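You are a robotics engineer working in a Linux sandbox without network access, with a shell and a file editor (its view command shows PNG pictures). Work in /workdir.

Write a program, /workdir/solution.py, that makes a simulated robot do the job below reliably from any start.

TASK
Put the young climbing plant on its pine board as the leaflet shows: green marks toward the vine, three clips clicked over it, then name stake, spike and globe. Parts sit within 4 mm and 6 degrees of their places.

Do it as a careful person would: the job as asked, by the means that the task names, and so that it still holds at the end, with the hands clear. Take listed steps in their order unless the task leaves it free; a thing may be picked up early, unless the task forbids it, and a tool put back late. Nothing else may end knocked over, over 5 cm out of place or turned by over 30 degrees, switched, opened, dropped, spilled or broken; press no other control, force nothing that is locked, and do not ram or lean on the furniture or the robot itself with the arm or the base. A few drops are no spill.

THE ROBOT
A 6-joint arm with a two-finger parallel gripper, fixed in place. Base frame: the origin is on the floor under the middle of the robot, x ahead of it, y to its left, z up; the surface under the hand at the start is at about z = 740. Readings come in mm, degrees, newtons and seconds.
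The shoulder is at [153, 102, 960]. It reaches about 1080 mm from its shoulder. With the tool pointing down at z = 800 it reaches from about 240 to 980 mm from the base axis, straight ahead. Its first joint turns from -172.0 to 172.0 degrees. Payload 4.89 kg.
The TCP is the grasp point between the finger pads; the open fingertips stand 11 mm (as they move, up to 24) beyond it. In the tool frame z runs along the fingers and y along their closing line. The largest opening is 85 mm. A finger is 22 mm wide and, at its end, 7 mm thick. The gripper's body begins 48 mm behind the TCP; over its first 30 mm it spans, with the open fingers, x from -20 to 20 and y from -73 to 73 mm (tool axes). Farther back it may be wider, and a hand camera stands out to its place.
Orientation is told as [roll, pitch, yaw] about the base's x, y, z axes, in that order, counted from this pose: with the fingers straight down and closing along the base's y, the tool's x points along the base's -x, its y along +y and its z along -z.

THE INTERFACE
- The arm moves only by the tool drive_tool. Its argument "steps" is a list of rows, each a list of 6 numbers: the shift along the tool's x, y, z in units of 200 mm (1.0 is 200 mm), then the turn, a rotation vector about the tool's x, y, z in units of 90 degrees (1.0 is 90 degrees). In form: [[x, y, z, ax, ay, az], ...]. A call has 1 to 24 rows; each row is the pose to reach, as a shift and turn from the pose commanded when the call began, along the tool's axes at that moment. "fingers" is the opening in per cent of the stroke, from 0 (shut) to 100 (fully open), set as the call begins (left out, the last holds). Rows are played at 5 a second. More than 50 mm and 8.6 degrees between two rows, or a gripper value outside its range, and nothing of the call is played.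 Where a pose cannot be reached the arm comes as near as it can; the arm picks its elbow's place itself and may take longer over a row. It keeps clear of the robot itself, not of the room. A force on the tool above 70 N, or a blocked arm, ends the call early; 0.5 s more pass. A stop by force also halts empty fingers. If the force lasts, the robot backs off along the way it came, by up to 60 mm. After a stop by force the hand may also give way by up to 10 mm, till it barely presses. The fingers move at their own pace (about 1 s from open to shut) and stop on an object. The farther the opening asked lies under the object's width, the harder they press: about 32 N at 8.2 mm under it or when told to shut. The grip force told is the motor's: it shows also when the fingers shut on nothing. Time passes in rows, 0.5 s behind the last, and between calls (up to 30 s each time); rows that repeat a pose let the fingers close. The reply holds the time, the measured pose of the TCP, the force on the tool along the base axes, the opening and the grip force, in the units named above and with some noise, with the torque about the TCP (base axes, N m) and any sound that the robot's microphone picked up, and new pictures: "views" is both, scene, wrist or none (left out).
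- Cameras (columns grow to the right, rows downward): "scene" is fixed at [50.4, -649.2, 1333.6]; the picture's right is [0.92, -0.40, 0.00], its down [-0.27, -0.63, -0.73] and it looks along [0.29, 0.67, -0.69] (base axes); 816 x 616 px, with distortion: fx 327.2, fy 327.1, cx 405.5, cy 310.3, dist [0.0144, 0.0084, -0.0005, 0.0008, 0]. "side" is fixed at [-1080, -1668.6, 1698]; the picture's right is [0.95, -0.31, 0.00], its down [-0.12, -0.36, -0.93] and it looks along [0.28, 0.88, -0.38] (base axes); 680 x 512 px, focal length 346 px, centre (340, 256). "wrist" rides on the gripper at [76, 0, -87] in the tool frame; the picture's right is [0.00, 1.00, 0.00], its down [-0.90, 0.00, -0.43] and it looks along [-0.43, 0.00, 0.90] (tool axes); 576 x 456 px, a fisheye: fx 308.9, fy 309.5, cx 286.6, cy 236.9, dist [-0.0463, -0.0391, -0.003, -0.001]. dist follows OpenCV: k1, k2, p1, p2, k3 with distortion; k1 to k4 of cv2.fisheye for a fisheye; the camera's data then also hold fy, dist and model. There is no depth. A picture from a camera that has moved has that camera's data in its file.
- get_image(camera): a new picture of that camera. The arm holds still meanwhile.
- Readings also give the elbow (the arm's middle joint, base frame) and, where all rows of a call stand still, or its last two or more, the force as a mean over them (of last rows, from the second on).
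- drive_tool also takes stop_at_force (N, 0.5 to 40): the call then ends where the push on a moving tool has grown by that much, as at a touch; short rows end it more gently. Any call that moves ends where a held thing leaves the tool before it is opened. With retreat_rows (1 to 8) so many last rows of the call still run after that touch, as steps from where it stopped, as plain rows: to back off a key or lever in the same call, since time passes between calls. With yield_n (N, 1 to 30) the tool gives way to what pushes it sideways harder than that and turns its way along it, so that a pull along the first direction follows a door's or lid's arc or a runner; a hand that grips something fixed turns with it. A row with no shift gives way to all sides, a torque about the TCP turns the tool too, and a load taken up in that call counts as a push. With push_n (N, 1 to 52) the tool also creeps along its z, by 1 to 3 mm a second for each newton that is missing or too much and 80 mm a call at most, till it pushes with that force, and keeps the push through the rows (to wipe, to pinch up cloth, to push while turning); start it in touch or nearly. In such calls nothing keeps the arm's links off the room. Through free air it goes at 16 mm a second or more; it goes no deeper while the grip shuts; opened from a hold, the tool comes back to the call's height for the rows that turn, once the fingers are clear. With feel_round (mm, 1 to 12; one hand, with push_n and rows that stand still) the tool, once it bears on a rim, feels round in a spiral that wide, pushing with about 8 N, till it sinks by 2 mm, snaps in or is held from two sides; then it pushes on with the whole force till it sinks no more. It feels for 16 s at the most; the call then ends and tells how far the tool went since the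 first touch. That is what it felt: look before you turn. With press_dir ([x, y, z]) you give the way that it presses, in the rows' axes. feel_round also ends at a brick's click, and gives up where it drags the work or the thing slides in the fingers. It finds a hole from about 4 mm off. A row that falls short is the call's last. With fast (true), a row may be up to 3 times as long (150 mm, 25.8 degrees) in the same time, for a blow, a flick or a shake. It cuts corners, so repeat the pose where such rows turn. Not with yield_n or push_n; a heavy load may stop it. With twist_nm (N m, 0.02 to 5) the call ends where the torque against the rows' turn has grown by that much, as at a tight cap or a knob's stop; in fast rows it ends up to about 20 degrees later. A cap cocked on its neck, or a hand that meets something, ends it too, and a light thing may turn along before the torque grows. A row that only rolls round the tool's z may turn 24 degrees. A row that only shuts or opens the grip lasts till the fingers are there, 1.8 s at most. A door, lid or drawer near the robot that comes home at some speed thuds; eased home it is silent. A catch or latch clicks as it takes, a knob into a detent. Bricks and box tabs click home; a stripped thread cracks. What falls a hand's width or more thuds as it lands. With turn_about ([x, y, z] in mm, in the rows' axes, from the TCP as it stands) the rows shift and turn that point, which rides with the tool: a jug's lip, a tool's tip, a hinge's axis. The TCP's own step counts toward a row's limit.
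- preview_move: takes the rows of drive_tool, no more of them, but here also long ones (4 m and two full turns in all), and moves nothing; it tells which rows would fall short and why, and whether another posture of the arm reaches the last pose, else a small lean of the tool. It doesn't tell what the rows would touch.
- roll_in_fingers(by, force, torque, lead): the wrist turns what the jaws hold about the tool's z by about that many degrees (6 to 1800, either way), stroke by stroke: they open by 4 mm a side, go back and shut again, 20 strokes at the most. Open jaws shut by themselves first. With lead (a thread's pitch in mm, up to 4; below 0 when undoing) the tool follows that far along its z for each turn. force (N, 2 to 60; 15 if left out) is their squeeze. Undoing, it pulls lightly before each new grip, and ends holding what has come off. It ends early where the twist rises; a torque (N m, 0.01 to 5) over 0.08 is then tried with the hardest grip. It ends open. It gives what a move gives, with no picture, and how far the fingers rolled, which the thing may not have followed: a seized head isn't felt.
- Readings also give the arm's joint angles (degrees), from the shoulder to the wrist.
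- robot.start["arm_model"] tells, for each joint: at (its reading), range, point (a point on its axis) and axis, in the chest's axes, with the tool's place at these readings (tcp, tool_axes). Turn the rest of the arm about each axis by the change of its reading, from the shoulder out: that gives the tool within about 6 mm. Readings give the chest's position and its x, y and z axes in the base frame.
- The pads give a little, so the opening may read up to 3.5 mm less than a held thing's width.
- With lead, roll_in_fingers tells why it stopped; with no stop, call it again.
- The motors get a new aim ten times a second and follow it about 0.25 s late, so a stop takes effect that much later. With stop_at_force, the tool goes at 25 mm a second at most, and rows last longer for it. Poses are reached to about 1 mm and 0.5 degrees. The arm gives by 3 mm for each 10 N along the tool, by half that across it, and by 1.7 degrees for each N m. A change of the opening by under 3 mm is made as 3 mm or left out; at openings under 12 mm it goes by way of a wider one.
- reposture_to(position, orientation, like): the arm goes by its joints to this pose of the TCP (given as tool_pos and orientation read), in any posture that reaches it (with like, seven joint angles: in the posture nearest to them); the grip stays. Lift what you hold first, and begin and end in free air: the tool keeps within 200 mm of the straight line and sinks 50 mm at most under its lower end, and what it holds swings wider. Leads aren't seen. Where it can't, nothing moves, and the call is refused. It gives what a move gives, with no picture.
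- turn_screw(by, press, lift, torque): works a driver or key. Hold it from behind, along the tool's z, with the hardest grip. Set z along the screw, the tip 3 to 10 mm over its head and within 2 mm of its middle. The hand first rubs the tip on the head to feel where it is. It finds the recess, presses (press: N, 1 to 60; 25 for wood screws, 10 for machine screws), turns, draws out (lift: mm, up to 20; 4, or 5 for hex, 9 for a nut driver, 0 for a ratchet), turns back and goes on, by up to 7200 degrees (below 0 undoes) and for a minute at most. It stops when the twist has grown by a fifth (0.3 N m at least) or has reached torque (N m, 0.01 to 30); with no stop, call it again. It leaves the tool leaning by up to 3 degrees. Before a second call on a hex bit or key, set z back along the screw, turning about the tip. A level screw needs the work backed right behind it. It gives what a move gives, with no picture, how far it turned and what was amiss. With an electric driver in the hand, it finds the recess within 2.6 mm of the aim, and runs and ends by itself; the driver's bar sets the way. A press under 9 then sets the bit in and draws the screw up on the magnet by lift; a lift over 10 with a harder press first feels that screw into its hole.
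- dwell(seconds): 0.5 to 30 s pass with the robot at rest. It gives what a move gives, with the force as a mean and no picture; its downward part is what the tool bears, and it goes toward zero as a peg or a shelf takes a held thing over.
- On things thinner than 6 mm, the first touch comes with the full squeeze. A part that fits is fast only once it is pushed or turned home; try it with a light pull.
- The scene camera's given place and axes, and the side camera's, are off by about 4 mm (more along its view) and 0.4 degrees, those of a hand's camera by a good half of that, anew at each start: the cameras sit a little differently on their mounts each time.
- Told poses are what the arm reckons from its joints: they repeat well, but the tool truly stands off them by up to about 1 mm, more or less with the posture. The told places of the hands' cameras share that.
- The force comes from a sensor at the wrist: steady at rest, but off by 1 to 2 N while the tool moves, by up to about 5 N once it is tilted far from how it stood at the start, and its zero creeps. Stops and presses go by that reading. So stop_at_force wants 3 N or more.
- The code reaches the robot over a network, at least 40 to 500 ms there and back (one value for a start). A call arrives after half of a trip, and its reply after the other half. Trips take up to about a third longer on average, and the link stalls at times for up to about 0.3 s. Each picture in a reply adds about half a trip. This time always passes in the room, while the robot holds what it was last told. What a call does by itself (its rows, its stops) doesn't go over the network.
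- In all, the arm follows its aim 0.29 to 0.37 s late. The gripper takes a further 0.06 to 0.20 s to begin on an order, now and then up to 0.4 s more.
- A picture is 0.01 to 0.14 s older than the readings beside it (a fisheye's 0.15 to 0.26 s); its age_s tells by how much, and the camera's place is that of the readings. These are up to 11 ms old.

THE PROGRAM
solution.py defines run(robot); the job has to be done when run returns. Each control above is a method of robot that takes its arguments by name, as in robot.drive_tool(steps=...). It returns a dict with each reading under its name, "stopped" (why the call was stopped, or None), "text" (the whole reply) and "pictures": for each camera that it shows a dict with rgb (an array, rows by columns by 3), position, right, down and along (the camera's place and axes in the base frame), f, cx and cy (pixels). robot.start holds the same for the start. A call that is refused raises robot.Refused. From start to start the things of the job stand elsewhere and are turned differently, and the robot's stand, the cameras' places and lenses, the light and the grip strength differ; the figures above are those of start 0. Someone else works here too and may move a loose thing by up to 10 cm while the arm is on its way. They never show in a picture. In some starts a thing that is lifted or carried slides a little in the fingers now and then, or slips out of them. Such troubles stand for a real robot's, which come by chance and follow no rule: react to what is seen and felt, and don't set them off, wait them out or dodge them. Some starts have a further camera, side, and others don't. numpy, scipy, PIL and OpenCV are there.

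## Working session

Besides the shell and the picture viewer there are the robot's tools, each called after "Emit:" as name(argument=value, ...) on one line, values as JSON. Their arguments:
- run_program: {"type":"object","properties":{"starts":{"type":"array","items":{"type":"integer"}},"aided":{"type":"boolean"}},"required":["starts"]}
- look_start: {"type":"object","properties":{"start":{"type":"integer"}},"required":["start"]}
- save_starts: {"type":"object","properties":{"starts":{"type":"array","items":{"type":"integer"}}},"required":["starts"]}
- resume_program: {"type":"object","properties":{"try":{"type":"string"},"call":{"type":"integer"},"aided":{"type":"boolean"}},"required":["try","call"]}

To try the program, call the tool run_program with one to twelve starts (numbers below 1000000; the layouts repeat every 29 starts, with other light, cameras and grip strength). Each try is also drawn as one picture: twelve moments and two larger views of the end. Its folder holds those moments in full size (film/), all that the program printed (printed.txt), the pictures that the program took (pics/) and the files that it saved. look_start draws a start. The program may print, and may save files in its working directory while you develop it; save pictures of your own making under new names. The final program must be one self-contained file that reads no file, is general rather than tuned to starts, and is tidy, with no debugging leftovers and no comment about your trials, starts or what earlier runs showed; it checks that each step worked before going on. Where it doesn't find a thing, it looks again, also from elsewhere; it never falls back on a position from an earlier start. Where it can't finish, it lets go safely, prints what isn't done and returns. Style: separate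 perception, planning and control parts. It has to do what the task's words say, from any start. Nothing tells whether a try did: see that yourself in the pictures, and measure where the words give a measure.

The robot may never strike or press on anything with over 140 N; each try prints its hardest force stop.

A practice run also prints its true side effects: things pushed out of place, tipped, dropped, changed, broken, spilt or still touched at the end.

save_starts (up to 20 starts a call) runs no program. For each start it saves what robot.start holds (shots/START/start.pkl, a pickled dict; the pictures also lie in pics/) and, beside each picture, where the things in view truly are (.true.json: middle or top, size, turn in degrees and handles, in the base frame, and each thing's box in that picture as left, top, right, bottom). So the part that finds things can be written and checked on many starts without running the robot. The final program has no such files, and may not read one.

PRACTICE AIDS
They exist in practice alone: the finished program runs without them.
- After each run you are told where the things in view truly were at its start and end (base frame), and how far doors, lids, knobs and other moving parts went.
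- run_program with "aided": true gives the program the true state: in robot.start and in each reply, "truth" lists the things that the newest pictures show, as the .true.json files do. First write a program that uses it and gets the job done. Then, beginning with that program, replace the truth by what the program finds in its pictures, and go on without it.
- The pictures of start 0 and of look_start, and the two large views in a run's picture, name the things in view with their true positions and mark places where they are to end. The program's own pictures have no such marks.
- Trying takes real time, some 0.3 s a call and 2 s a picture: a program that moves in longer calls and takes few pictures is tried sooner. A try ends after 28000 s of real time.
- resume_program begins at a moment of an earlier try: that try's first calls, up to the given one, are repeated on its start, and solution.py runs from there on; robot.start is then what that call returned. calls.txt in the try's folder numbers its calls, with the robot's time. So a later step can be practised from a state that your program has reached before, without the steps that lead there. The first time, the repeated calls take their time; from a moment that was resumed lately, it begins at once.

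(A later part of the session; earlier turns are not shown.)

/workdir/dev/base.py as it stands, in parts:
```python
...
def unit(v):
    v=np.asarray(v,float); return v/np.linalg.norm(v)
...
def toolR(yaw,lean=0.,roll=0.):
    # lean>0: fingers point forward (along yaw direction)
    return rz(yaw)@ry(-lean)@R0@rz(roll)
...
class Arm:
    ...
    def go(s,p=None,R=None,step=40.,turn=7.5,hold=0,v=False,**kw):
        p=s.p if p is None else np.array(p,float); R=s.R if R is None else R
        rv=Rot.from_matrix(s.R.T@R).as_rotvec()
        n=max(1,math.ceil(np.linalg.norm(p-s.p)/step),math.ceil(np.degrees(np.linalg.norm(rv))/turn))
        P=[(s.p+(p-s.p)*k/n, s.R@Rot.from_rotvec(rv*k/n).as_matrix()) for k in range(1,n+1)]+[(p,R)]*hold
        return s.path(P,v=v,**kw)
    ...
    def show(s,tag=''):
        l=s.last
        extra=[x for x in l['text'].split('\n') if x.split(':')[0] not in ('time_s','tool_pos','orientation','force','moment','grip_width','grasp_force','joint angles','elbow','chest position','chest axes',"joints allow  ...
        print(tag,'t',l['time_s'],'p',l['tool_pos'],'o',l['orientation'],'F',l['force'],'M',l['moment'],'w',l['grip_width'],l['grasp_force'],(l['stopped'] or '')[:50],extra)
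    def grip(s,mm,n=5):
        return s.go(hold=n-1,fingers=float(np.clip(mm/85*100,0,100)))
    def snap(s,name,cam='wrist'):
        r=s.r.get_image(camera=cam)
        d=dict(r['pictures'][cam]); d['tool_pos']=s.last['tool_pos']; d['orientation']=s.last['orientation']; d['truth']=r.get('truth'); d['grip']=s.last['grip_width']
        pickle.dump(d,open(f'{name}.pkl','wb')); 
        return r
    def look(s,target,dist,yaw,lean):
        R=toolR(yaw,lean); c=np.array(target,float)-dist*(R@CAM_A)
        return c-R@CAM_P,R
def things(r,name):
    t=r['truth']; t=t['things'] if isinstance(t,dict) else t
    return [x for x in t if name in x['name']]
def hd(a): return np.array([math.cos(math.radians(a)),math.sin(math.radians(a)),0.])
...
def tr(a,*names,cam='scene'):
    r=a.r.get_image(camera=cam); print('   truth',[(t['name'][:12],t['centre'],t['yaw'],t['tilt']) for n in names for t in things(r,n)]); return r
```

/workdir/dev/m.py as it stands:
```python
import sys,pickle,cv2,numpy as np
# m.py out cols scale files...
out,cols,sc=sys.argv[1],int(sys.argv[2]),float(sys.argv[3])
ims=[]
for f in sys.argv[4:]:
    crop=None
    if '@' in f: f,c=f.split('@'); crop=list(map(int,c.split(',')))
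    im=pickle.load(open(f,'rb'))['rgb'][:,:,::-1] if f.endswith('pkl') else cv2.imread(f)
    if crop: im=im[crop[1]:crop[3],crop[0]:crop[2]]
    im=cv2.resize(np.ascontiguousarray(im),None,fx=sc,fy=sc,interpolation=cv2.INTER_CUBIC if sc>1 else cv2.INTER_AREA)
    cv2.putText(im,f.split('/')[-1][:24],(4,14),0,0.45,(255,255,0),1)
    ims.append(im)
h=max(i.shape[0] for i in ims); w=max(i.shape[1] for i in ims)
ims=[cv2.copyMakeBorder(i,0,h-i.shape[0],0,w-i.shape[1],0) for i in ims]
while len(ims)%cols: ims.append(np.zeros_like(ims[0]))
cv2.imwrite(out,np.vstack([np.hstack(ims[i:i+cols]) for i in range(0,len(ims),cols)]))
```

Emit:
resume_program(try="runs/006_start0", call=37, aided=true)

```text
start 0: the program ran to its end; ended at 118 s after 58 calls; force stops 0; side effects: none; picture: runs/007_start0/film.png
truly, at the start (base frame, mm): filled nursery pot middle [581.0, -280.0, 811.0], turned -91.0 degrees; notched pine board middle [431.0, -66.0, 767.0], turned -1.0 degrees; young climbing plant middle [580.0, -30.0, 918.0], turned -91.0 degrees; white name stake middle [435.0, -627.0, 797.0], turned -91.0 degrees; clay watering spike middle [668.0, -480.0, 788.0], turned 149.0 degrees; blue watering globe middle [529.0, -553.0, 797.0], turned -31.0 degrees; green vine clip middle [478.0, -397.0, 756.0], turned -158.0 degrees; green vine clip middle [482.0, -483.0, 756.0], turned -44.0 degrees; green vine clip middle [366.0, -449.0, 754.0], turned -92.0 degrees; staking kit board middle [536.0, -279.0, 761.0], turned -91.0 degrees; staking leaflet middle [905.0, -414.0, 873.0], turned -104.0 degrees
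truly, at the end (base frame, mm): filled nursery pot middle [587.0, -281.0, 811.0], turned -91.0 degrees; notched pine board middle [617.0, -281.0, 979.0], turned -91.0 degrees; young climbing plant middle [578.0, -281.0, 980.0], turned -90.0 degrees; white name stake middle [435.0, -627.0, 797.0], turned -91.0 degrees; clay watering spike middle [668.0, -480.0, 788.0], turned 149.0 degrees; blue watering globe middle [529.0, -553.0, 797.0], turned -31.0 degrees; green vine clip middle [478.0, -397.0, 756.0], turned -158.0 degrees; green vine clip middle [557.0, -320.0, 873.0], turned -33.0 degrees; green vine clip middle [366.0, -449.0, 754.0], turned -92.0 degrees; staking kit board middle [536.0, -279.0, 761.0], turned -91.0 degrees; staking leaflet middle [905.0, -414.0, 873.0], turned -104.0 degrees
truly, parts that move: mailer left front ear turns from 90 (shut) to 0 (open) degrees: -0 at the start, -0 to -0 on the way, -0 at the end; mailer front wall turns from 90 (shut) to 0 (open) degrees: 0 at the start, 0 to 0 on the way, 0 at the end; mailer left inner wall turns from 90 (shut) to 0 (open) degrees: 0 at the start, 0 to 0 on the way, 0 at the end; mailer left outer wall turns from 90 (shut) to 0 (open) degrees: -0 at the start, -0 to -0 on the way, -0 at the end; mailer right front ear turns from 90 (shut) to 0 (open) degrees: -0 at the start, -0 to -0 on the way, -0 at the end; mailer right inner wall turns from 90 (shut) to 0 (open) degrees: 0 at the start, 0 to 0 on the way, 0 at the end
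 -2.0] M [0.39, -0.21, 0.39] w 12.0 31.8  ['mean force: [-0.77, -3.5, -2.11]']
 t 99.9 p [560.1, -279.0, 942.9] o [-0.3, -44.7, -0.7] F [-0.9, -3.7, -1.9] M [0.42, -0.25, 0.43] w 12.0 32.3  ['mean force: [-0.79, -3.64, -1.94]']
 t 101.7 p [562.4, -278.9, 942.8] o [-0.3, -44.7, -0.7] F [-1.0, -3.8, -1.8] M [0.43, -0.26, 0.41] w 12.0 32.2  ['mean force: [-0.95, -3.85, -1.87]']
   truth [('green vine c', [478.0, -397.0, 756.0], -158.0, 90), ('green vine c', [591.0, -279.0, 923.0], -91.0, 90), ('green vine c', [366.0, -449.0, 754.0], -92.0, 111), ('notched pine', [616.0, -280.0, 979.0], -91.0, 89), ('filled nurse', [582.0, -280.0, 811.0], -91.0, 0)]
 t 104.1 p [565.7, -279.1, 942.8] o [-0.3, -44.7, -0.7] F [-0.7, -3.7, -2.3] M [0.43, -0.27, 0.42] w 12.0 31.9  ['mean force: [-0.78, -3.64, -2.19]']
 t 105.9 p [569.1, -279.6, 943.0] o [-0.3, -44.7, -0.7] F [-0.8, -3.3, -2.0] M [0.37, -0.22, 0.38] w 12.0 32.1  ['mean force: [-0.89, -3.29, -1.91]']
   truth [('green vine c', [478.0, -397.0, 756.0], -158.0, 90), ('green vine c', [598.0, -280.0, 923.0], -91.0, 90), ('green vine c', [366.0, -449.0, 754.0], -92.0, 111), ('notched pine', [615.0, -281.0, 979.0], -91.0, 89), ('filled nurse', [582.0, -280.0, 811.0], -91.0, 0)]
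 t 108.2 p [571.0, -279.5, 943.8] o [-0.3, -44.8, -0.7] F [-1.5, -3.6, 0.6] M [0.39, -0.22, 0.41] w 12.0 32.0  ['mean force: [-1.49, -3.37, 0.57]']
   truth [('green vine c', [478.0, -397.0, 756.0], -158.0, 90), ('green vine c', [600.0, -280.0, 924.0], -91.0, 90), ('green vine c', [366.0, -449.0, 754.0], -92.0, 111), ('notched pine', [615.0, -280.0, 979.0], -91.0, 89), ('filled nurse', [582.0, -280.0, 811.0], -91.0, 0)]
 t 110.5 p [572.9, -279.7, 943.7] o [-0.3, -44.6, -0.7] F [-5.0, -3.5, 1.9] M [0.42, -0.15, 0.4] w 12.0 31.5  ['mean force: [-4.89, -3.49, 1.79]']
 t 112.3 p [576.5, -279.3, 943.7] o [-0.4, -44.7, -0.7] F [-4.6, -4.3, 1.6] M [0.4, -0.21, 0.42] w 12.0 32.2  ['mean force: [-4.59, -4.2, 1.63]']
   truth [('green vine c', [478.0, -397.0, 756.0], -158.0, 90), ('green vine c', [605.0, -280.0, 924.0], -91.0, 90), ('green vine c', [366.0, -449.0, 754.0], -92.0, 111), ('notched pine', [621.0, -280.0, 979.0], -91.0, 89), ('filled nurse', [587.0, -281.0, 812.0], -91.0, 0)]
   truth [('green vine c', [478.0, -397.0, 756.0], -158.0, 90), ('green vine c', [557.0, -320.0, 873.0], -33.0, 100), ('green vine c', [366.0, -449.0, 754.0], -92.0, 111), ('notched pine', [617.0, -281.0, 979.0], -91.0, 90), ('filled nurse', [587.0, -281.0, 811.0], -91.0, 0)]
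```

```bash
cd /workdir; R=$(ls -d runs/* | tail -1); cat $R/printed.txt | cut -c1-350 | head -12;  python3 dev/m.py v/a.png 5 1.2 $(for n in p0 p1 p2 p3 p4 p5 c0 c1 c2 c34 c36 c37 c39 c4; do echo $R/$n.pkl@150,110,430,400; done)
```

```text
 t 56.4 p [579.2, -30.4, 827.6] o [0.0, -44.8, -1.1] F [-0.9, -3.0, 1.2] M [0.43, -0.21, 0.42] w 23.9 0.0  []
 t 59.1 p [579.3, -30.5, 828.0] o [0.0, -45.0, -1.1] F [-0.6, -3.9, 2.1] M [0.45, -0.23, 0.45] w 6.0 30.7  ['mean force: [-0.6, -3.54, 2.27]']
   truth [('young climbi', [586.0, -30.0, 918.0], -91.0, 2)]
 t 61.6 p [579.6, -30.4, 856.7] o [0.0, -44.8, -1.1] F [-0.2, -3.9, -2.9] M [0.48, -0.16, 0.45] w 6.0 30.7  ['mean force: [-0.28, -3.76, -2.92]']
   truth [('young climbi', [587.0, -30.0, 947.0], -91.0, 2)]
   truth [('young climbi', [580.0, -280.0, 1032.0], -91.0, 2)]
 t 72.5 p [572.3, -280.7, 890.0] o [0.0, -45.0, -1.1] F [-0.6, -3.9, -1.7] M [0.4, -0.27, 0.46] w 6.0 30.9 stopped in row 16: the force on the tool changed b []
   truth [('young climbi', [579.0, -281.0, 980.0], -91.0, 2), ('filled nurse', [582.0, -280.0, 811.0], -91.0, 0)]
   truth [('young climbi', [574.0, -281.0, 980.0], -91.0, 0), ('filled nurse', [582.0, -280.0, 811.0], -91.0, 0), ('notched pine', [616.0, -281.0, 979.0], -91.0, 89)]
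 t 86.9 p [461.8, -504.3, 776.1] o [0.2, -44.7, 45.9] F [-0.6, -3.7, -2.2] M [0.65, -0.11, 0.34] w 12.0 31.6  ['mean force: [-0.45, -3.75, -2.12]']
   truth [('green vine c', [478.0, -397.0, 756.0], -158.0, 90), ('green vine c', [577.0, -280.0, 923.0], -91.0, 90), ('green vine c', [366.0, -449.0, 754.0], -92.0, 111)]
 t 94.6 p [551.1, -279.3, 943.0] o [-0.3, -44.7, -0.7] F [-0.7, -3.7, -2.1] M [0.42, -0.23, 0.44] w 12.0 31.8  ['mean force: [-0.62, -3.58, -2.06]']
```

View /workdir/v/a.png

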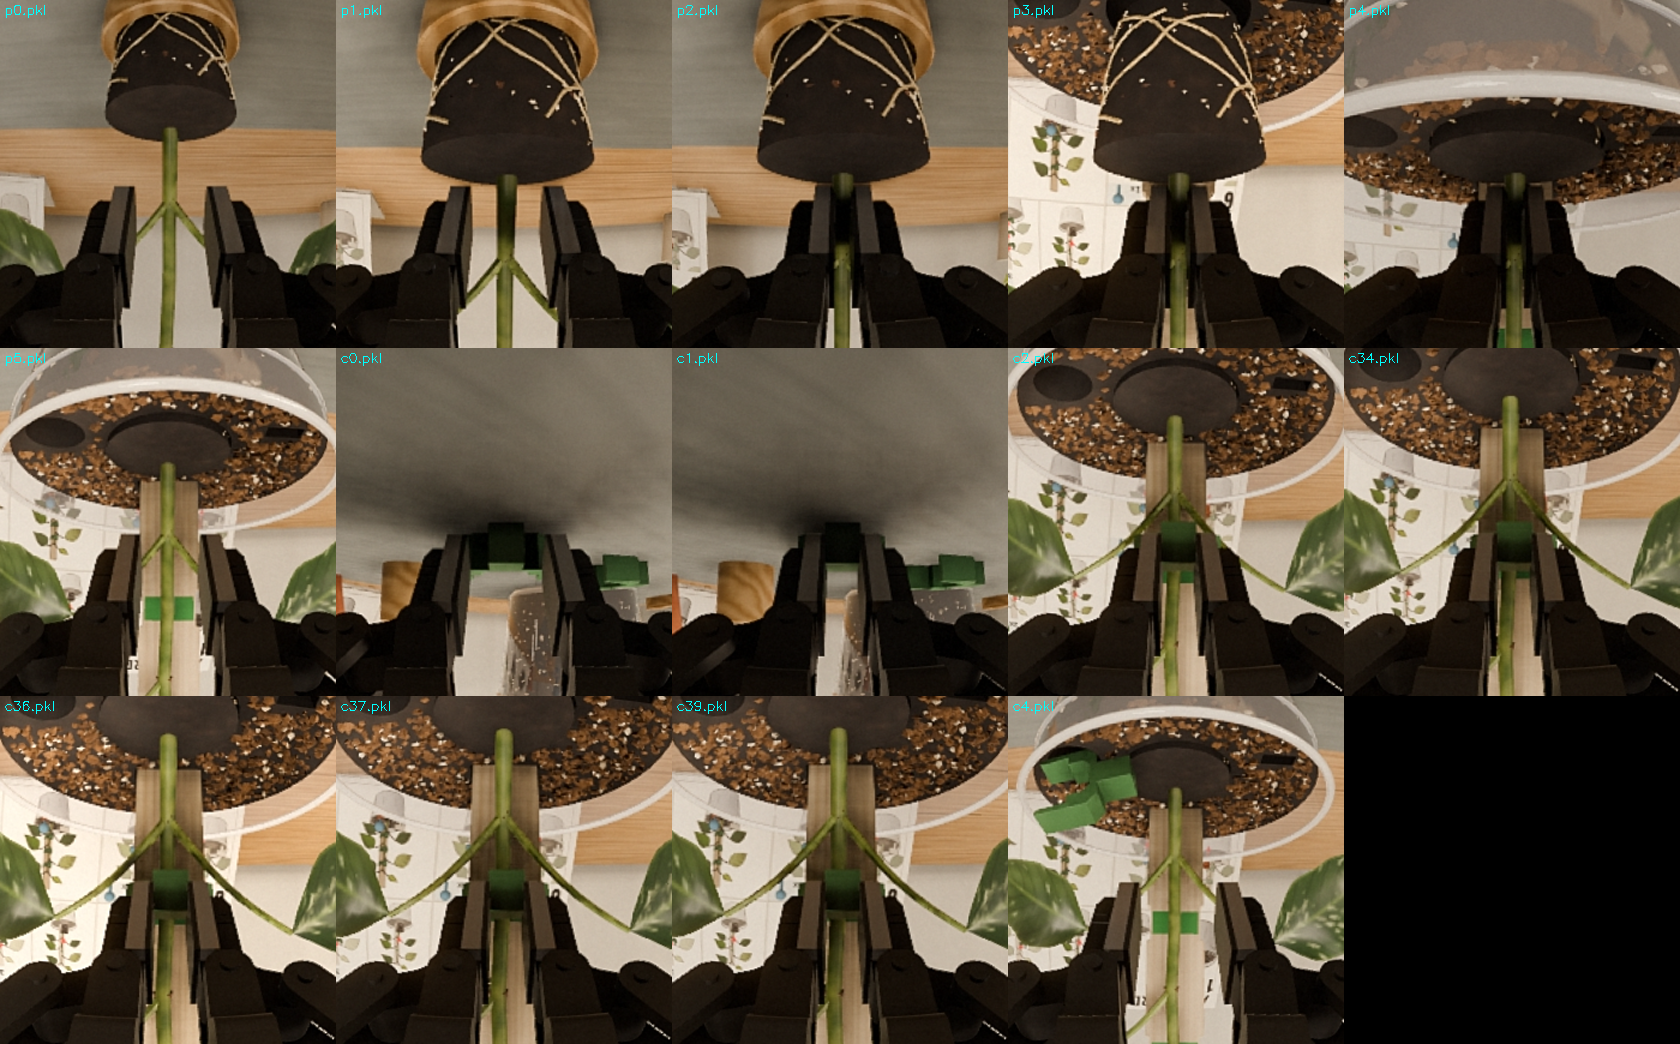

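```bash
cd /workdir
grep -n "" runs/007_start0/calls.txt | sed -n '60,80p'; cat > dev/e6.py <<'E'
def run(robot):
    a=Arm(robot)
    pot=np.array([581.,-280,0]); ph=-1; f=hd(ph); l=hd(ph+90)
    a.show()
    a.go(a.p+f*15+Z*1.5,step=3,hold=2,v=True)
    for k in range(16):
        a.go(a.p+f*1.2,step=1.5,hold=2,v=True)
        if k in(5,9,15): tr(a,'clip','pine','nursery')
    a.go(a.p-f*2,hold=1); a.grip(26); a.show(); a.go(a.p-f*40); a.snap('c4'); tr(a,'clip','pine','nursery')
E
cat dev/base.py dev/e6.py > solution.py
```

```text
60:60 76.8 s get_image
61:61 79.1 s drive_tool
62:62 80.6 s drive_tool
63:63 82.2 s drive_tool
64:64 84.0 s drive_tool
65:65 84.1 s get_image
66:66 86.9 s drive_tool
67:67 87.0 s get_image
68:68 88.9 s drive_tool
69:69 91.1 s drive_tool
70:70 92.3 s drive_tool
71:71 92.4 s get_image
72:72 92.7 s get_image
73:73 94.6 s drive_tool
74:74 96.3 s drive_tool
75:75 98.1 s drive_tool
76:76 99.9 s drive_tool
77:77 101.7 s drive_tool
78:78 101.9 s get_image
79:79 102.2 s get_image
80:80 104.1 s drive_tool
```

Emit:
resume_program(try="runs/007_start0", call=72, aided=true)

```text
start 0: the program ran to its end; ended at 123 s after 25 calls; force stops 0; side effects: none; picture: runs/008_start0/film.png
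truly, at the start (base frame, mm): filled nursery pot middle [581.0, -280.0, 811.0], turned -91.0 degrees; notched pine board middle [431.0, -66.0, 767.0], turned -1.0 degrees; young climbing plant middle [580.0, -30.0, 918.0], turned -91.0 degrees; white name stake middle [435.0, -627.0, 797.0], turned -91.0 degrees; clay watering spike middle [668.0, -480.0, 788.0], turned 149.0 degrees; blue watering globe middle [529.0, -553.0, 797.0], turned -31.0 degrees; green vine clip middle [478.0, -397.0, 756.0], turned -158.0 degrees; green vine clip middle [482.0, -483.0, 756.0], turned -44.0 degrees; green vine clip middle [366.0, -449.0, 754.0], turned -92.0 degrees; staking kit board middle [536.0, -279.0, 761.0], turned -91.0 degrees; staking leaflet middle [905.0, -414.0, 873.0], turned -104.0 degrees
truly, at the end (base frame, mm): filled nursery pot middle [592.0, -280.0, 811.0], turned -91.0 degrees; notched pine board middle [625.0, -281.0, 979.0], turned -91.0 degrees; young climbing plant middle [583.0, -281.0, 980.0], turned -91.0 degrees; white name stake middle [435.0, -627.0, 797.0], turned -91.0 degrees; clay watering spike middle [668.0, -480.0, 788.0], turned 149.0 degrees; blue watering globe middle [529.0, -553.0, 797.0], turned -31.0 degrees; green vine clip middle [478.0, -397.0, 756.0], turned -158.0 degrees; green vine clip middle [609.0, -281.0, 924.0], turned -91.0 degrees; green vine clip middle [366.0, -449.0, 754.0], turned -92.0 degrees; staking kit board middle [536.0, -279.0, 761.0], turned -91.0 degrees; staking leaflet middle [905.0, -414.0, 873.0], turned -104.0 degrees
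truly, parts that move: mailer left front ear turns from 90 (shut) to 0 (open) degrees: -0 at the start, -0 to -0 on the way, -0 at the end; mailer left inner wall turns from 90 (shut) to 0 (open) degrees: 0 at the start, 0 to 0 on the way, 0 at the end; mailer left outer wall turns from 90 (shut) to 0 (open) degrees: -0 at the start, -0 to -0 on the way, -0 at the end; mailer right front ear turns from 90 (shut) to 0 (open) degrees: -0 at the start, -0 to -0 on the way, -0 at the end; mailer right inner wall turns from 90 (shut) to 0 (open) degrees: 0 at the start, 0 to 0 on the way, 0 at the end
582.0, -280.0, 811.0], -91.0, 0)]
 t 105.3 p [571.2, -279.0, 944.7] o [-0.3, -44.7, -0.7] F [-0.9, -3.9, -1.9] M [0.41, -0.2, 0.41] w 12.0 31.6  ['mean force: [-0.75, -3.69, -1.82]']
 t 106.7 p [571.6, -279.4, 944.8] o [-0.3, -44.6, -0.7] F [-2.9, -3.4, -2.2] M [0.42, -0.13, 0.41] w 12.0 31.4  ['mean force: [-2.69, -3.12, -1.98]']
 t 108.2 p [572.8, -279.5, 945.0] o [-0.3, -44.6, -0.7] F [-3.8, -3.3, -1.9] M [0.39, -0.1, 0.4] w 12.0 31.9  ['mean force: [-3.71, -3.4, -1.67]']
 t 109.5 p [574.0, -279.1, 944.9] o [-0.3, -44.6, -0.7] F [-3.8, -3.3, -1.5] M [0.37, -0.06, 0.36] w 12.0 31.8  ['mean force: [-3.75, -3.44, -1.52]']
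   truth [('green vine c', [478.0, -397.0, 756.0], -158.0, 90), ('green vine c', [603.0, -280.0, 925.0], -91.0, 90), ('green vine c', [366.0, -449.0, 754.0], -92.0, 111), ('notched pine', [618.0, -280.0, 979.0], -91.0, 89), ('filled nurse', [585.0, -280.0, 812.0], -91.0, 0)]
 t 111.2 p [575.5, -279.7, 945.3] o [-0.2, -44.5, -0.8] F [-3.7, -3.0, -2.7] M [0.4, -0.11, 0.39] w 12.0 31.4  ['mean force: [-3.61, -2.89, -2.74]']
 t 112.7 p [576.6, -279.4, 945.1] o [-0.3, -44.5, -0.7] F [-3.9, -3.6, -1.5] M [0.4, -0.08, 0.4] w 12.0 31.6  ['mean force: [-3.82, -3.69, -1.38]']
 t 114.1 p [578.2, -278.9, 945.1] o [-0.3, -44.6, -0.7] F [-3.8, -3.7, -1.6] M [0.39, -0.11, 0.38] w 12.0 31.9  ['mean force: [-3.67, -3.76, -1.43]']
 t 115.5 p [579.4, -279.5, 945.5] o [-0.2, -44.5, -0.7] F [-3.3, -3.1, -2.8] M [0.38, -0.1, 0.39] w 12.0 31.7  ['mean force: [-3.33, -3.14, -2.79]']
 t 116.9 p [580.7, -279.5, 945.6] o [-0.3, -44.5, -0.7] F [-3.6, -3.2, -2.3] M [0.45, -0.1, 0.44] w 12.0 31.5  ['mean force: [-3.68, -3.59, -2.18]']
 t 118.3 p [581.2, -279.8, 945.7] o [-0.3, -44.6, -0.7] F [-3.7, -3.6, -2.3] M [0.45, -0.12, 0.44] w 12.0 31.4  ['mean force: [-3.7, -3.42, -2.39]']
   truth [('green vine c', [478.0, -397.0, 756.0], -158.0, 90), ('green vine c', [610.0, -280.0, 926.0], -91.0, 90), ('green vine c', [366.0, -449.0, 754.0], -92.0, 111), ('notched pine', [625.0, -280.0, 980.0], -91.0, 89), ('filled nurse', [592.0, -280.0, 812.0], -91.0, 0)]
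 t 121.7 p [580.3, -279.4, 945.4] o [-0.3, -44.7, -0.7] F [-0.6, -3.6, -2.1] M [0.41, -0.25, 0.41] w 26.0 0.0  ['mean force: [-0.58, -3.7, -2.04]']
   truth [('green vine c', [478.0, -397.0, 756.0], -158.0, 90), ('green vine c', [609.0, -281.0, 924.0], -91.0, 89), ('green vine c', [366.0, -449.0, 754.0], -92.0, 111), ('notched pine', [625.0, -281.0, 979.0], -91.0, 89), ('filled nurse', [592.0, -280.0, 811.0], -91.0, 0)]
```

```bash
cd /workdir; R=$(ls -d runs/* | tail -1); cat $R/printed.txt | sed -e "s/('green vine c', \[478[^)]*), //; s/('green vine c', \[366[^)]*), //" | cut -c1-200
```

```text
 t 92.7 p [548.0, -279.0, 942.8] o [-0.3, -44.7, -0.7] F [-0.7, -4.0, -1.9] M [0.45, -0.22, 0.45] w 12.0 31.9  ['taken']
 t 95.2 p [562.7, -279.5, 944.6] o [-0.3, -44.7, -0.7] F [-0.7, -3.2, -2.0] M [0.37, -0.23, 0.37] w 12.0 31.6  ['mean force: [-0.54, -3.29, -1.82]']
 t 96.6 p [564.2, -279.0, 944.7] o [-0.3, -44.7, -0.7] F [-0.7, -3.4, -2.0] M [0.39, -0.23, 0.41] w 12.0 31.9  ['mean force: [-0.58, -3.58, -1.92]']
 t 98.0 p [565.0, -279.2, 944.8] o [-0.3, -44.7, -0.7] F [-0.8, -3.6, -2.1] M [0.4, -0.24, 0.41] w 12.0 32.2  ['mean force: [-0.75, -3.52, -2.06]']
 t 99.4 p [566.4, -279.1, 944.6] o [-0.3, -44.8, -0.7] F [-0.8, -3.7, -1.9] M [0.4, -0.25, 0.38] w 12.0 31.9  ['mean force: [-0.86, -3.54, -1.86]']
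 t 100.8 p [567.3, -279.5, 944.6] o [-0.3, -44.7, -0.7] F [-0.8, -3.6, -2.2] M [0.42, -0.27, 0.42] w 12.0 32.1  ['mean force: [-0.67, -3.55, -2.21]']
 t 102.2 p [568.9, -279.2, 944.8] o [-0.3, -44.7, -0.7] F [-0.5, -3.8, -2.2] M [0.39, -0.22, 0.42] w 12.0 32.0  ['mean force: [-0.55, -3.62, -2.01]']
 t 103.6 p [569.7, -279.5, 944.7] o [-0.3, -44.7, -0.7] F [-0.9, -3.4, -1.8] M [0.41, -0.23, 0.38] w 12.0 31.4  ['mean force: [-0.86, -3.5, -2.01]']
   truth [('green vine c', [599.0, -280.0, 925.0], -91.0, 90), ('notched pine', [615.0, -281.0, 979.0], -91.0, 89), ('filled nurse', [582.0, -280.0, 811.0], -91.0, 0)]
 t 105.3 p [571.2, -279.0, 944.7] o [-0.3, -44.7, -0.7] F [-0.9, -3.9, -1.9] M [0.41, -0.2, 0.41] w 12.0 31.6  ['mean force: [-0.75, -3.69, -1.82]']
 t 106.7 p [571.6, -279.4, 944.8] o [-0.3, -44.6, -0.7] F [-2.9, -3.4, -2.2] M [0.42, -0.13, 0.41] w 12.0 31.4  ['mean force: [-2.69, -3.12, -1.98]']
 t 108.2 p [572.8, -279.5, 945.0] o [-0.3, -44.6, -0.7] F [-3.8, -3.3, -1.9] M [0.39, -0.1, 0.4] w 12.0 31.9  ['mean force: [-3.71, -3.4, -1.67]']
 t 109.5 p [574.0, -279.1, 944.9] o [-0.3, -44.6, -0.7] F [-3.8, -3.3, -1.5] M [0.37, -0.06, 0.36] w 12.0 31.8  ['mean force: [-3.75, -3.44, -1.52]']
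   truth [('green vine c', [603.0, -280.0, 925.0], -91.0, 90), ('notched pine', [618.0, -280.0, 979.0], -91.0, 89), ('filled nurse', [585.0, -280.0, 812.0], -91.0, 0)]
 t 111.2 p [575.5, -279.7, 945.3] o [-0.2, -44.5, -0.8] F [-3.7, -3.0, -2.7] M [0.4, -0.11, 0.39] w 12.0 31.4  ['mean force: [-3.61, -2.89, -2.74]']
 t 112.7 p [576.6, -279.4, 945.1] o [-0.3, -44.5, -0.7] F [-3.9, -3.6, -1.5] M [0.4, -0.08, 0.4] w 12.0 31.6  ['mean force: [-3.82, -3.69, -1.38]']
 t 114.1 p [578.2, -278.9, 945.1] o [-0.3, -44.6, -0.7] F [-3.8, -3.7, -1.6] M [0.39, -0.11, 0.38] w 12.0 31.9  ['mean force: [-3.67, -3.76, -1.43]']
 t 115.5 p [579.4, -279.5, 945.5] o [-0.2, -44.5, -0.7] F [-3.3, -3.1, -2.8] M [0.38, -0.1, 0.39] w 12.0 31.7  ['mean force: [-3.33, -3.14, -2.79]']
 t 116.9 p [580.7, -279.5, 945.6] o [-0.3, -44.5, -0.7] F [-3.6, -3.2, -2.3] M [0.45, -0.1, 0.44] w 12.0 31.5  ['mean force: [-3.68, -3.59, -2.18]']
 t 118.3 p [581.2, -279.8, 945.7] o [-0.3, -44.6, -0.7] F [-3.7, -3.6, -2.3] M [0.45, -0.12, 0.44] w 12.0 31.4  ['mean force: [-3.7, -3.42, -2.39]']
   truth [('green vine c', [610.0, -280.0, 926.0], -91.0, 90), ('notched pine', [625.0, -280.0, 980.0], -91.0, 89), ('filled nurse', [592.0, -280.0, 812.0], -91.0, 0)]
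 t 121.7 p [580.3, -279.4, 945.4] o [-0.3, -44.7, -0.7] F [-0.6, -3.6, -2.1] M [0.41, -0.25, 0.41] w 26.0 0.0  ['mean force: [-0.58, -3.7, -2.04]']
   truth [('green vine c', [609.0, -281.0, 924.0], -91.0, 89), ('notched pine', [625.0, -281.0, 979.0], -91.0, 89), ('filled nurse', [592.0, -280.0, 811.0], -91.0, 0)]
```

```bash
cd /workdir; tail -2 runs/008_start0/calls.txt; cat > dev/e7.py <<'E'
def run(robot):
    a=Arm(robot)
    pot=np.array([592.,-280,0]); ph=-1; f=hd(ph); l=hd(ph+90)
    p0,R0_=a.p.copy(),a.R.copy()
    tgt=pot+22*f+Z*924
    a.go([480,-300,960])
    p,R=a.look(tgt,170,60,30); a.go([490,-380,990],toolR(40,35)); a.go(p-R[:,2]*30,R,hold=1); a.snap('s0')
    a.go([500,-450,1000]); a.go([700,-480,1050],toolR(20,20))
    c=np.array([905.,-414,873]); yaw=-14
    ff=hd(yaw); ll=hd(yaw+90); up=unit(ff*193+np.array([0,0,265.]))
    p,R=a.look(c-ll*140-up*85,135,yaw,28); a.go(p,R,hold=1,fingers=100); a.snap('l0')
    p,R=a.look(c-ll*50+up*50,135,yaw,28); a.go(p,R,hold=1); a.snap('l1')
    a.go([700,-480,1050],toolR(20,20)); a.go([480,-450,1000]); a.go([480,-280,960],R0_,fingers=26/85*100); a.go(p0); a.go(p0+f*39.5,step=8,hold=1); a.grip(0,6); a.show()
    for k in range(6):
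        a.go(a.p-f*1.2,step=1.5,hold=2,v=True)
    tr(a,'clip','pine','nursery')
E
cat dev/base.py dev/e7.py > solution.py
```

```text
96 122.9 s get_image
97 123.3 s get_image
```

Emit:
resume_program(try="runs/008_start0", call=97, aided=true)

```text
start 0: the program ran to its end; ended at 159 s after 23 calls; force stops 0; side effects: cl clip1 is still touched; picture: runs/009_start0/film.png
truly, at the start (base frame, mm): filled nursery pot middle [581.0, -280.0, 811.0], turned -91.0 degrees; notched pine board middle [431.0, -66.0, 767.0], turned -1.0 degrees; young climbing plant middle [580.0, -30.0, 918.0], turned -91.0 degrees; white name stake middle [435.0, -627.0, 797.0], turned -91.0 degrees; clay watering spike middle [668.0, -480.0, 788.0], turned 149.0 degrees; blue watering globe middle [529.0, -553.0, 797.0], turned -31.0 degrees; green vine clip middle [478.0, -397.0, 756.0], turned -158.0 degrees; green vine clip middle [482.0, -483.0, 756.0], turned -44.0 degrees; green vine clip middle [366.0, -449.0, 754.0], turned -92.0 degrees; staking kit board middle [536.0, -279.0, 761.0], turned -91.0 degrees; staking leaflet middle [905.0, -414.0, 873.0], turned -104.0 degrees
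truly, at the end (base frame, mm): filled nursery pot middle [598.0, -281.0, 811.0], turned -85.0 degrees; notched pine board middle [626.0, -276.0, 979.0], turned -85.0 degrees; young climbing plant middle [589.0, -282.0, 980.0], turned -76.0 degrees; white name stake middle [435.0, -627.0, 797.0], turned -91.0 degrees; clay watering spike middle [668.0, -480.0, 788.0], turned 149.0 degrees; blue watering globe middle [529.0, -553.0, 797.0], turned -31.0 degrees; green vine clip middle [478.0, -397.0, 756.0], turned -158.0 degrees; green vine clip middle [608.0, -278.0, 924.0], turned -85.0 degrees; green vine clip middle [366.0, -449.0, 754.0], turned -92.0 degrees; staking kit board middle [536.0, -279.0, 761.0], turned -91.0 degrees; staking leaflet middle [927.0, -414.0, 873.0], turned -101.0 degrees
truly, parts that move: mailer right inner wall turns from 90 (shut) to 0 (open) degrees: 0 at the start, 0 to 0 on the way, 0 at the end
 t 150.4 p [579.6, -279.7, 945.8] o [-0.1, -44.7, -0.9] F [-0.9, -4.6, -1.7] M [0.42, -0.24, 0.39] w 12.4 31.8  ['mean force: [-0.79, -4.15, -1.81]']
 t 151.8 p [578.9, -279.9, 945.8] o [0.0, -44.7, -0.9] F [-1.0, -4.0, -1.9] M [0.39, -0.24, 0.41] w 12.4 32.0  ['mean force: [-0.71, -4.28, -1.84]']
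 t 153.2 p [577.9, -279.4, 945.8] o [-0.1, -44.8, -1.0] F [-0.2, -4.5, -2.0] M [0.32, -0.22, 0.33] w 12.4 31.7  ['mean force: [-0.25, -4.39, -2.0]']
 t 154.6 p [577.0, -279.7, 945.6] o [-0.1, -44.8, -1.0] F [0.0, -4.6, -2.0] M [0.34, -0.18, 0.32] w 12.4 31.5  ['mean force: [0.06, -4.77, -2.04]']
 t 156.0 p [575.5, -280.1, 945.8] o [0.0, -44.7, -0.9] F [-0.3, -3.5, -1.7] M [0.41, -0.14, 0.41] w 12.4 32.8  ['mean force: [-0.34, -3.49, -1.9]']
 t 157.4 p [573.9, -279.5, 945.8] o [-0.1, -44.8, -0.9] F [0.4, -4.7, -1.6] M [0.42, -0.14, 0.38] w 12.4 31.9  ['mean force: [0.31, -4.34, -1.86]']
 t 158.8 p [573.1, -279.4, 945.8] o [-0.1, -44.8, -1.0] F [0.6, -4.9, -2.1] M [0.36, -0.17, 0.35] w 12.4 32.3  ['mean force: [0.65, -4.88, -1.93]']
   truth [('green vine c', [478.0, -397.0, 756.0], -158.0, 90), ('green vine c', [608.0, -278.0, 924.0], -85.0, 89), ('green vine c', [366.0, -449.0, 754.0], -92.0, 111), ('notched pine', [626.0, -276.0, 979.0], -85.0, 90), ('filled nurse', [598.0, -281.0, 811.0], -85.0, 0)]
```

```bash
cd /workdir; R=$(ls -d runs/* | tail -1); python3 dev/m.py v/a.png 3 3 $R/s0.pkl@190,130,390,330 $R/l0.pkl@190,130,390,330 $R/l1.pkl@190,130,390,330
```

```text
(no output)
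```

View /workdir/v/a.png

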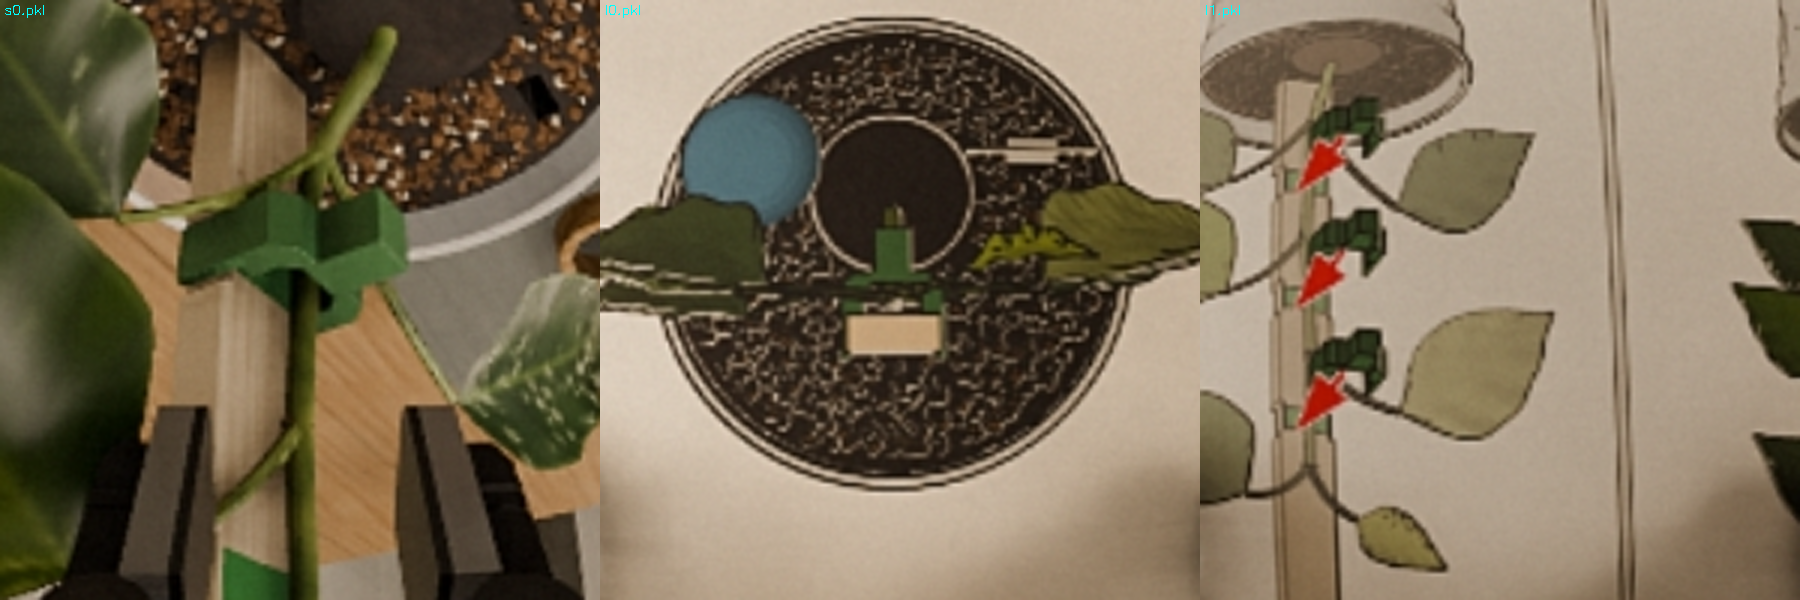

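```bash
cd /workdir; cat > dev/e8.py <<'E'
def one(a,n,k=0):
    r=a.r.get_image(camera='scene'); return r
def run(robot):
    a=Arm(robot)
    pot=np.array([581.,-280,0]); ph=-1; f=hd(ph); l=hd(ph+90)
    a.go([480,-400,950],toolR(46,45))
    R=toolR(46,45); d=R[:,2]; s=hd(46); c=np.array([482,-483,749.]); T=c-13*s+9.5*Z; p=T-23.5*d
    a.go(p+Z*150,R,fingers=26/85*100); a.go(p+Z*25); a.go(p,step=8,hold=1); a.grip(0,6); a.show()
    a.go(p+Z*170); R=toolR(ph,45); d=R[:,2]
    t=pot+17.7*f+Z*918.3-13*f+9.5*Z-23.5*d-l*0.5
    a.go(t-f*50,R); a.go(t-f*22,hold=1); a.go(t-f*5,step=3,hold=2,v=True)
    for k in range(9):
        a.go(a.p+f*1.2,step=1.5,hold=2,v=True)
    tr(a,'clip','pine','nursery')
    a.go(a.p-f*1,hold=1); a.grip(26); a.show(); a.go(a.p-f*40); r=tr(a,'clip','pine','nursery')
    c=np.array([t for t in things(r,'clip') if t['centre'][2]>900][0]['centre'])
    mid=c+f*(-21+21)/2
    R=toolR(ph+90,50); d=R[:,2]; p=mid-16*d
    a.go(a.p+[-30,-80,40],toolR(45,45),fingers=70/85*100); a.go(p-d*70,R); a.go(p,step=10,hold=2,v=True); a.snap('q0')
    for w in (46,43,40,37,34,31,28):
        a.grip(w,4); a.show()
    a.snap('q1'); tr(a,'clip','pine','nursery')
    a.grip(65); a.go(p-d*70); a.snap('q2'); tr(a,'clip','pine','nursery')
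E
cat dev/base.py dev/e8.py > solution.py
```

```text
(no output)
```

Emit:
resume_program(try="runs/006_start0", call=37, aided=true)

```text
start 0: the program crashed; ended at 84 s after 23 calls; force stops 0; side effects: none; picture: runs/010_start0/film.png
truly, at the start (base frame, mm): filled nursery pot middle [581.0, -280.0, 811.0], turned -91.0 degrees; notched pine board middle [431.0, -66.0, 767.0], turned -1.0 degrees; young climbing plant middle [580.0, -30.0, 918.0], turned -91.0 degrees; white name stake middle [435.0, -627.0, 797.0], turned -91.0 degrees; clay watering spike middle [668.0, -480.0, 788.0], turned 149.0 degrees; blue watering globe middle [529.0, -553.0, 797.0], turned -31.0 degrees; green vine clip middle [478.0, -397.0, 756.0], turned -158.0 degrees; green vine clip middle [482.0, -483.0, 756.0], turned -44.0 degrees; green vine clip middle [366.0, -449.0, 754.0], turned -92.0 degrees; staking kit board middle [536.0, -279.0, 761.0], turned -91.0 degrees; staking leaflet middle [905.0, -414.0, 873.0], turned -104.0 degrees
truly, at the end (base frame, mm): filled nursery pot middle [581.0, -280.0, 811.0], turned -91.0 degrees; notched pine board middle [611.0, -280.0, 979.0], turned -91.0 degrees; young climbing plant middle [580.0, -30.0, 918.0], turned -91.0 degrees; white name stake middle [435.0, -627.0, 797.0], turned -91.0 degrees; clay watering spike middle [668.0, -480.0, 788.0], turned 149.0 degrees; blue watering globe middle [529.0, -553.0, 797.0], turned -31.0 degrees; green vine clip middle [478.0, -397.0, 756.0], turned -158.0 degrees; green vine clip middle [561.0, -424.0, 756.0], turned -54.0 degrees; green vine clip middle [366.0, -449.0, 754.0], turned -92.0 degrees; staking kit board middle [536.0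, -279.0, 761.0], turned -91.0 degrees; staking leaflet middle [905.0, -414.0, 873.0], turned -104.0 degrees
truly, parts that move: mailer right front ear turns from 90 (shut) to 0 (open) degrees: -0 at the start, -0 to -0 on the way, -0 at the end; mailer right inner wall turns from 90 (shut) to 0 (open) degrees: 0 at the start, 0 to 0 on the way, 0 at the end
.6 p [564.8, -280.8, 944.6] o [-0.1, -44.9, -1.0] F [-1.1, -3.7, -1.9] M [0.41, -0.26, 0.45] w 0.0 25.4  ['mean force: [-1.01, -3.63, -1.89]']
 t 69.0 p [566.2, -280.3, 944.7] o [-0.2, -44.9, -1.0] F [-0.9, -3.5, -1.9] M [0.38, -0.26, 0.41] w 0.0 24.8  ['mean force: [-0.71, -3.62, -1.79]']
 t 70.5 p [567.2, -280.6, 944.9] o [-0.1, -44.9, -1.0] F [-0.6, -3.7, -1.8] M [0.41, -0.19, 0.44] w 0.0 25.5  ['mean force: [-0.56, -3.67, -1.82]']
 t 71.9 p [568.2, -281.2, 944.6] o [-0.1, -44.9, -1.0] F [-0.7, -3.4, -2.0] M [0.39, -0.23, 0.41] w 0.0 25.2  ['mean force: [-0.59, -3.53, -1.91]']
 t 73.2 p [569.3, -280.5, 944.7] o [-0.1, -44.9, -1.0] F [-0.6, -3.6, -2.0] M [0.39, -0.22, 0.43] w 0.0 26.2  ['mean force: [-0.59, -3.68, -1.98]']
 t 74.6 p [570.1, -280.9, 944.7] o [-0.1, -44.9, -1.0] F [-0.7, -3.6, -2.1] M [0.4, -0.26, 0.43] w 0.0 25.5  ['mean force: [-0.77, -3.57, -1.91]']
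 t 76.0 p [571.9, -280.3, 944.7] o [-0.2, -44.9, -1.0] F [-0.9, -4.2, -1.6] M [0.47, -0.21, 0.47] w 0.0 25.6  ['mean force: [-0.85, -4.05, -1.73]']
 t 77.4 p [572.4, -280.9, 944.7] o [-0.1, -44.9, -1.0] F [-0.6, -3.7, -2.0] M [0.41, -0.23, 0.43] w 0.0 25.2  ['mean force: [-0.63, -3.85, -1.89]']
 t 78.8 p [573.4, -281.1, 945.0] o [-0.1, -44.9, -1.0] F [-0.7, -3.8, -1.8] M [0.43, -0.2, 0.42] w 0.0 26.1  ['mean force: [-0.69, -3.66, -1.87]']
   truth [('green vine c', [478.0, -397.0, 756.0], -158.0, 90), ('green vine c', [561.0, -424.0, 756.0], -54.0, 90), ('green vine c', [366.0, -449.0, 754.0], -92.0, 112), ('notched pine', [611.0, -280.0, 979.0], -91.0, 90), ('filled nurse', [581.0, -280.0, 811.0], -91.0, 0)]
 t 82.8 p [572.5, -280.7, 944.8] o [-0.1, -44.9, -1.0] F [-0.7, -3.5, -2.1] M [0.4, -0.23, 0.4] w 26.0 0.1  ['mean force: [-0.57, -3.46, -1.89]']
   truth [('green vine c', [478.0, -397.0, 756.0], -158.0, 90), ('green vine c', [561.0, -424.0, 756.0], -54.0, 90), ('green vine c', [366.0, -449.0, 754.0], -92.0, 112), ('notched pine', [611.0, -280.0, 979.0], -91.0, 90), ('filled nurse', [581.0, -280.0, 811.0], -91.0, 0)]
Traceback (most recent call last):
  File "solution.py", line 81, in run
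    c=np.array([t for t in things(r,'clip') if t['centre'][2]>900][0]['centre'])
               ~~~~~~~~~~~~~~~~~~~~~~~~~~~~~~~~~~~~~~~~~~~~~~~~~~~^^^
IndexError: list index out of range
```

```bash
cd /workdir; R=$(ls -d runs/* | tail -1); cat $R/printed.txt | sed -e "s/('green vine c', \[478[^)]*), //; s/('green vine c', \[366[^)]*), //; s/ M \[[^]]*\]//" | cut -c1-200 | head -16
```

```text
 t 58.5 p [460.4, -504.8, 775.8] o [0.5, -44.9, 45.5] F [-0.1, -4.1, -1.9] w 0.0 25.7  ['mean force: [-0.22, -4.11, -1.97]']
 t 66.2 p [564.2, -280.4, 944.6] o [-0.1, -44.9, -1.0] F [-1.0, -3.5, -1.7] w 0.0 25.1  ['mean force: [-0.83, -3.51, -1.84]']
 t 67.6 p [564.8, -280.8, 944.6] o [-0.1, -44.9, -1.0] F [-1.1, -3.7, -1.9] w 0.0 25.4  ['mean force: [-1.01, -3.63, -1.89]']
 t 69.0 p [566.2, -280.3, 944.7] o [-0.2, -44.9, -1.0] F [-0.9, -3.5, -1.9] w 0.0 24.8  ['mean force: [-0.71, -3.62, -1.79]']
 t 70.5 p [567.2, -280.6, 944.9] o [-0.1, -44.9, -1.0] F [-0.6, -3.7, -1.8] w 0.0 25.5  ['mean force: [-0.56, -3.67, -1.82]']
 t 71.9 p [568.2, -281.2, 944.6] o [-0.1, -44.9, -1.0] F [-0.7, -3.4, -2.0] w 0.0 25.2  ['mean force: [-0.59, -3.53, -1.91]']
 t 73.2 p [569.3, -280.5, 944.7] o [-0.1, -44.9, -1.0] F [-0.6, -3.6, -2.0] w 0.0 26.2  ['mean force: [-0.59, -3.68, -1.98]']
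 t 74.6 p [570.1, -280.9, 944.7] o [-0.1, -44.9, -1.0] F [-0.7, -3.6, -2.1] w 0.0 25.5  ['mean force: [-0.77, -3.57, -1.91]']
 t 76.0 p [571.9, -280.3, 944.7] o [-0.2, -44.9, -1.0] F [-0.9, -4.2, -1.6] w 0.0 25.6  ['mean force: [-0.85, -4.05, -1.73]']
 t 77.4 p [572.4, -280.9, 944.7] o [-0.1, -44.9, -1.0] F [-0.6, -3.7, -2.0] w 0.0 25.2  ['mean force: [-0.63, -3.85, -1.89]']
 t 78.8 p [573.4, -281.1, 945.0] o [-0.1, -44.9, -1.0] F [-0.7, -3.8, -1.8] w 0.0 26.1  ['mean force: [-0.69, -3.66, -1.87]']
   truth [('green vine c', [561.0, -424.0, 756.0], -54.0, 90), ('notched pine', [611.0, -280.0, 979.0], -91.0, 90), ('filled nurse', [581.0, -280.0, 811.0], -91.0, 0)]
 t 82.8 p [572.5, -280.7, 944.8] o [-0.1, -44.9, -1.0] F [-0.7, -3.5, -2.1] w 26.0 0.1  ['mean force: [-0.57, -3.46, -1.89]']
   truth [('green vine c', [561.0, -424.0, 756.0], -54.0, 90), ('notched pine', [611.0, -280.0, 979.0], -91.0, 90), ('filled nurse', [581.0, -280.0, 811.0], -91.0, 0)]
Traceback (most recent call last):
```

```bash
cd /workdir; R=runs/010_start0; ls $R/film; sed -n 36,48p $R/calls.txt; python3 dev/m.py v/a.png 4 1.3 $(for f in $(ls $R/film/* | sed -n 5,12p); do echo $f@400,130,700,400; done)
```

```text
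00_48s.png
01_54s.png
02_54s.png
03_60s.png
04_66s.png
05_72s.png
06_72s.png
07_77s.png
08_79s.png
09_84s.png
10_84s.png
11_84s.png
36 48.5 s get_image
37 49.0 s get_image
38 51.3 s drive_tool
39 52.7 s drive_tool
40 54.3 s drive_tool
41 56.1 s drive_tool
42 58.5 s drive_tool
43 60.3 s drive_tool
44 62.6 s drive_tool
45 63.8 s drive_tool
46 66.2 s drive_tool
47 67.6 s drive_tool
48 69.0 s drive_tool
```

View /workdir/v/a.png

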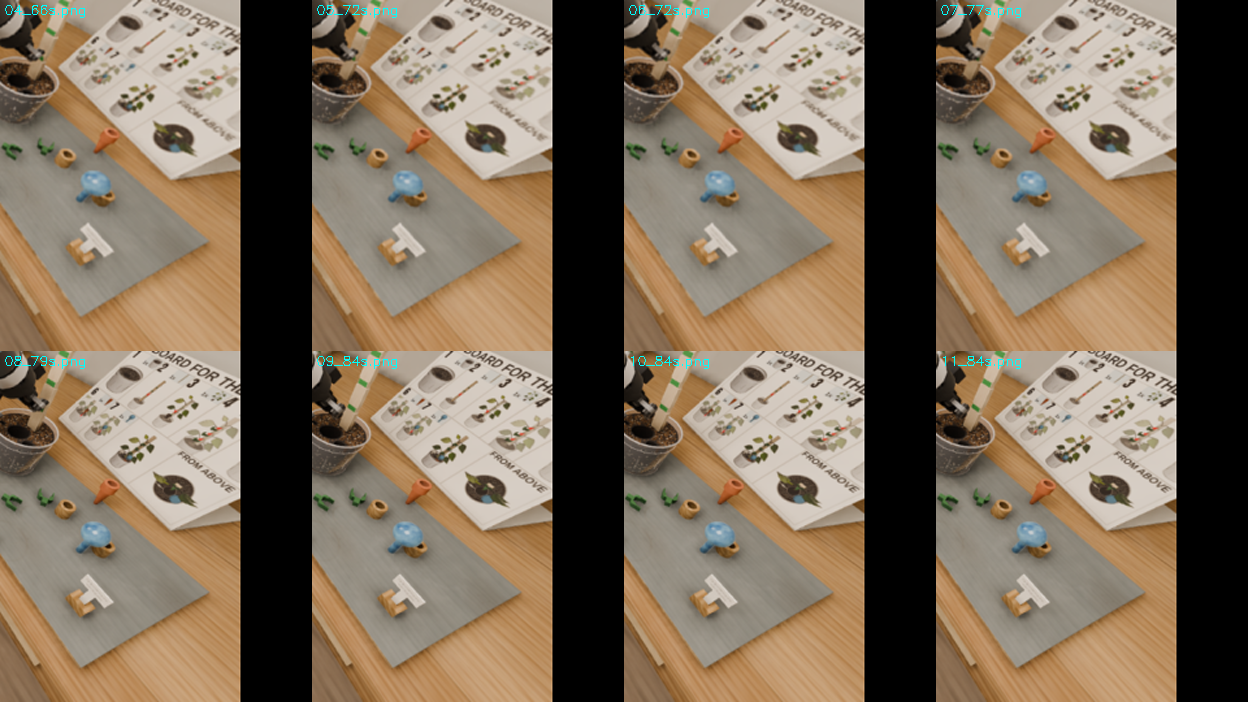

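```bash
cd /workdir; python3 - <<'E'
s=open('dev/e8.py').read()
s=s.replace("a.go(p+Z*150,R,fingers=26/85*100); a.go(p+Z*25); a.go(p,step=8,hold=1); a.grip(0,6); a.show()",
"tr(a,'clip'); a.go(p+Z*150,R,fingers=26/85*100); tr(a,'clip'); a.go(p+Z*25,hold=1); tr(a,'clip'); a.go(p+Z*0.5,step=8,hold=1); a.show(); tr(a,'clip'); a.grip(0,6); a.show(); tr(a,'clip')")
open('dev/e8.py','w').write(s)
E
cat dev/base.py dev/e8.py > solution.py
```

```text
(no output)
```

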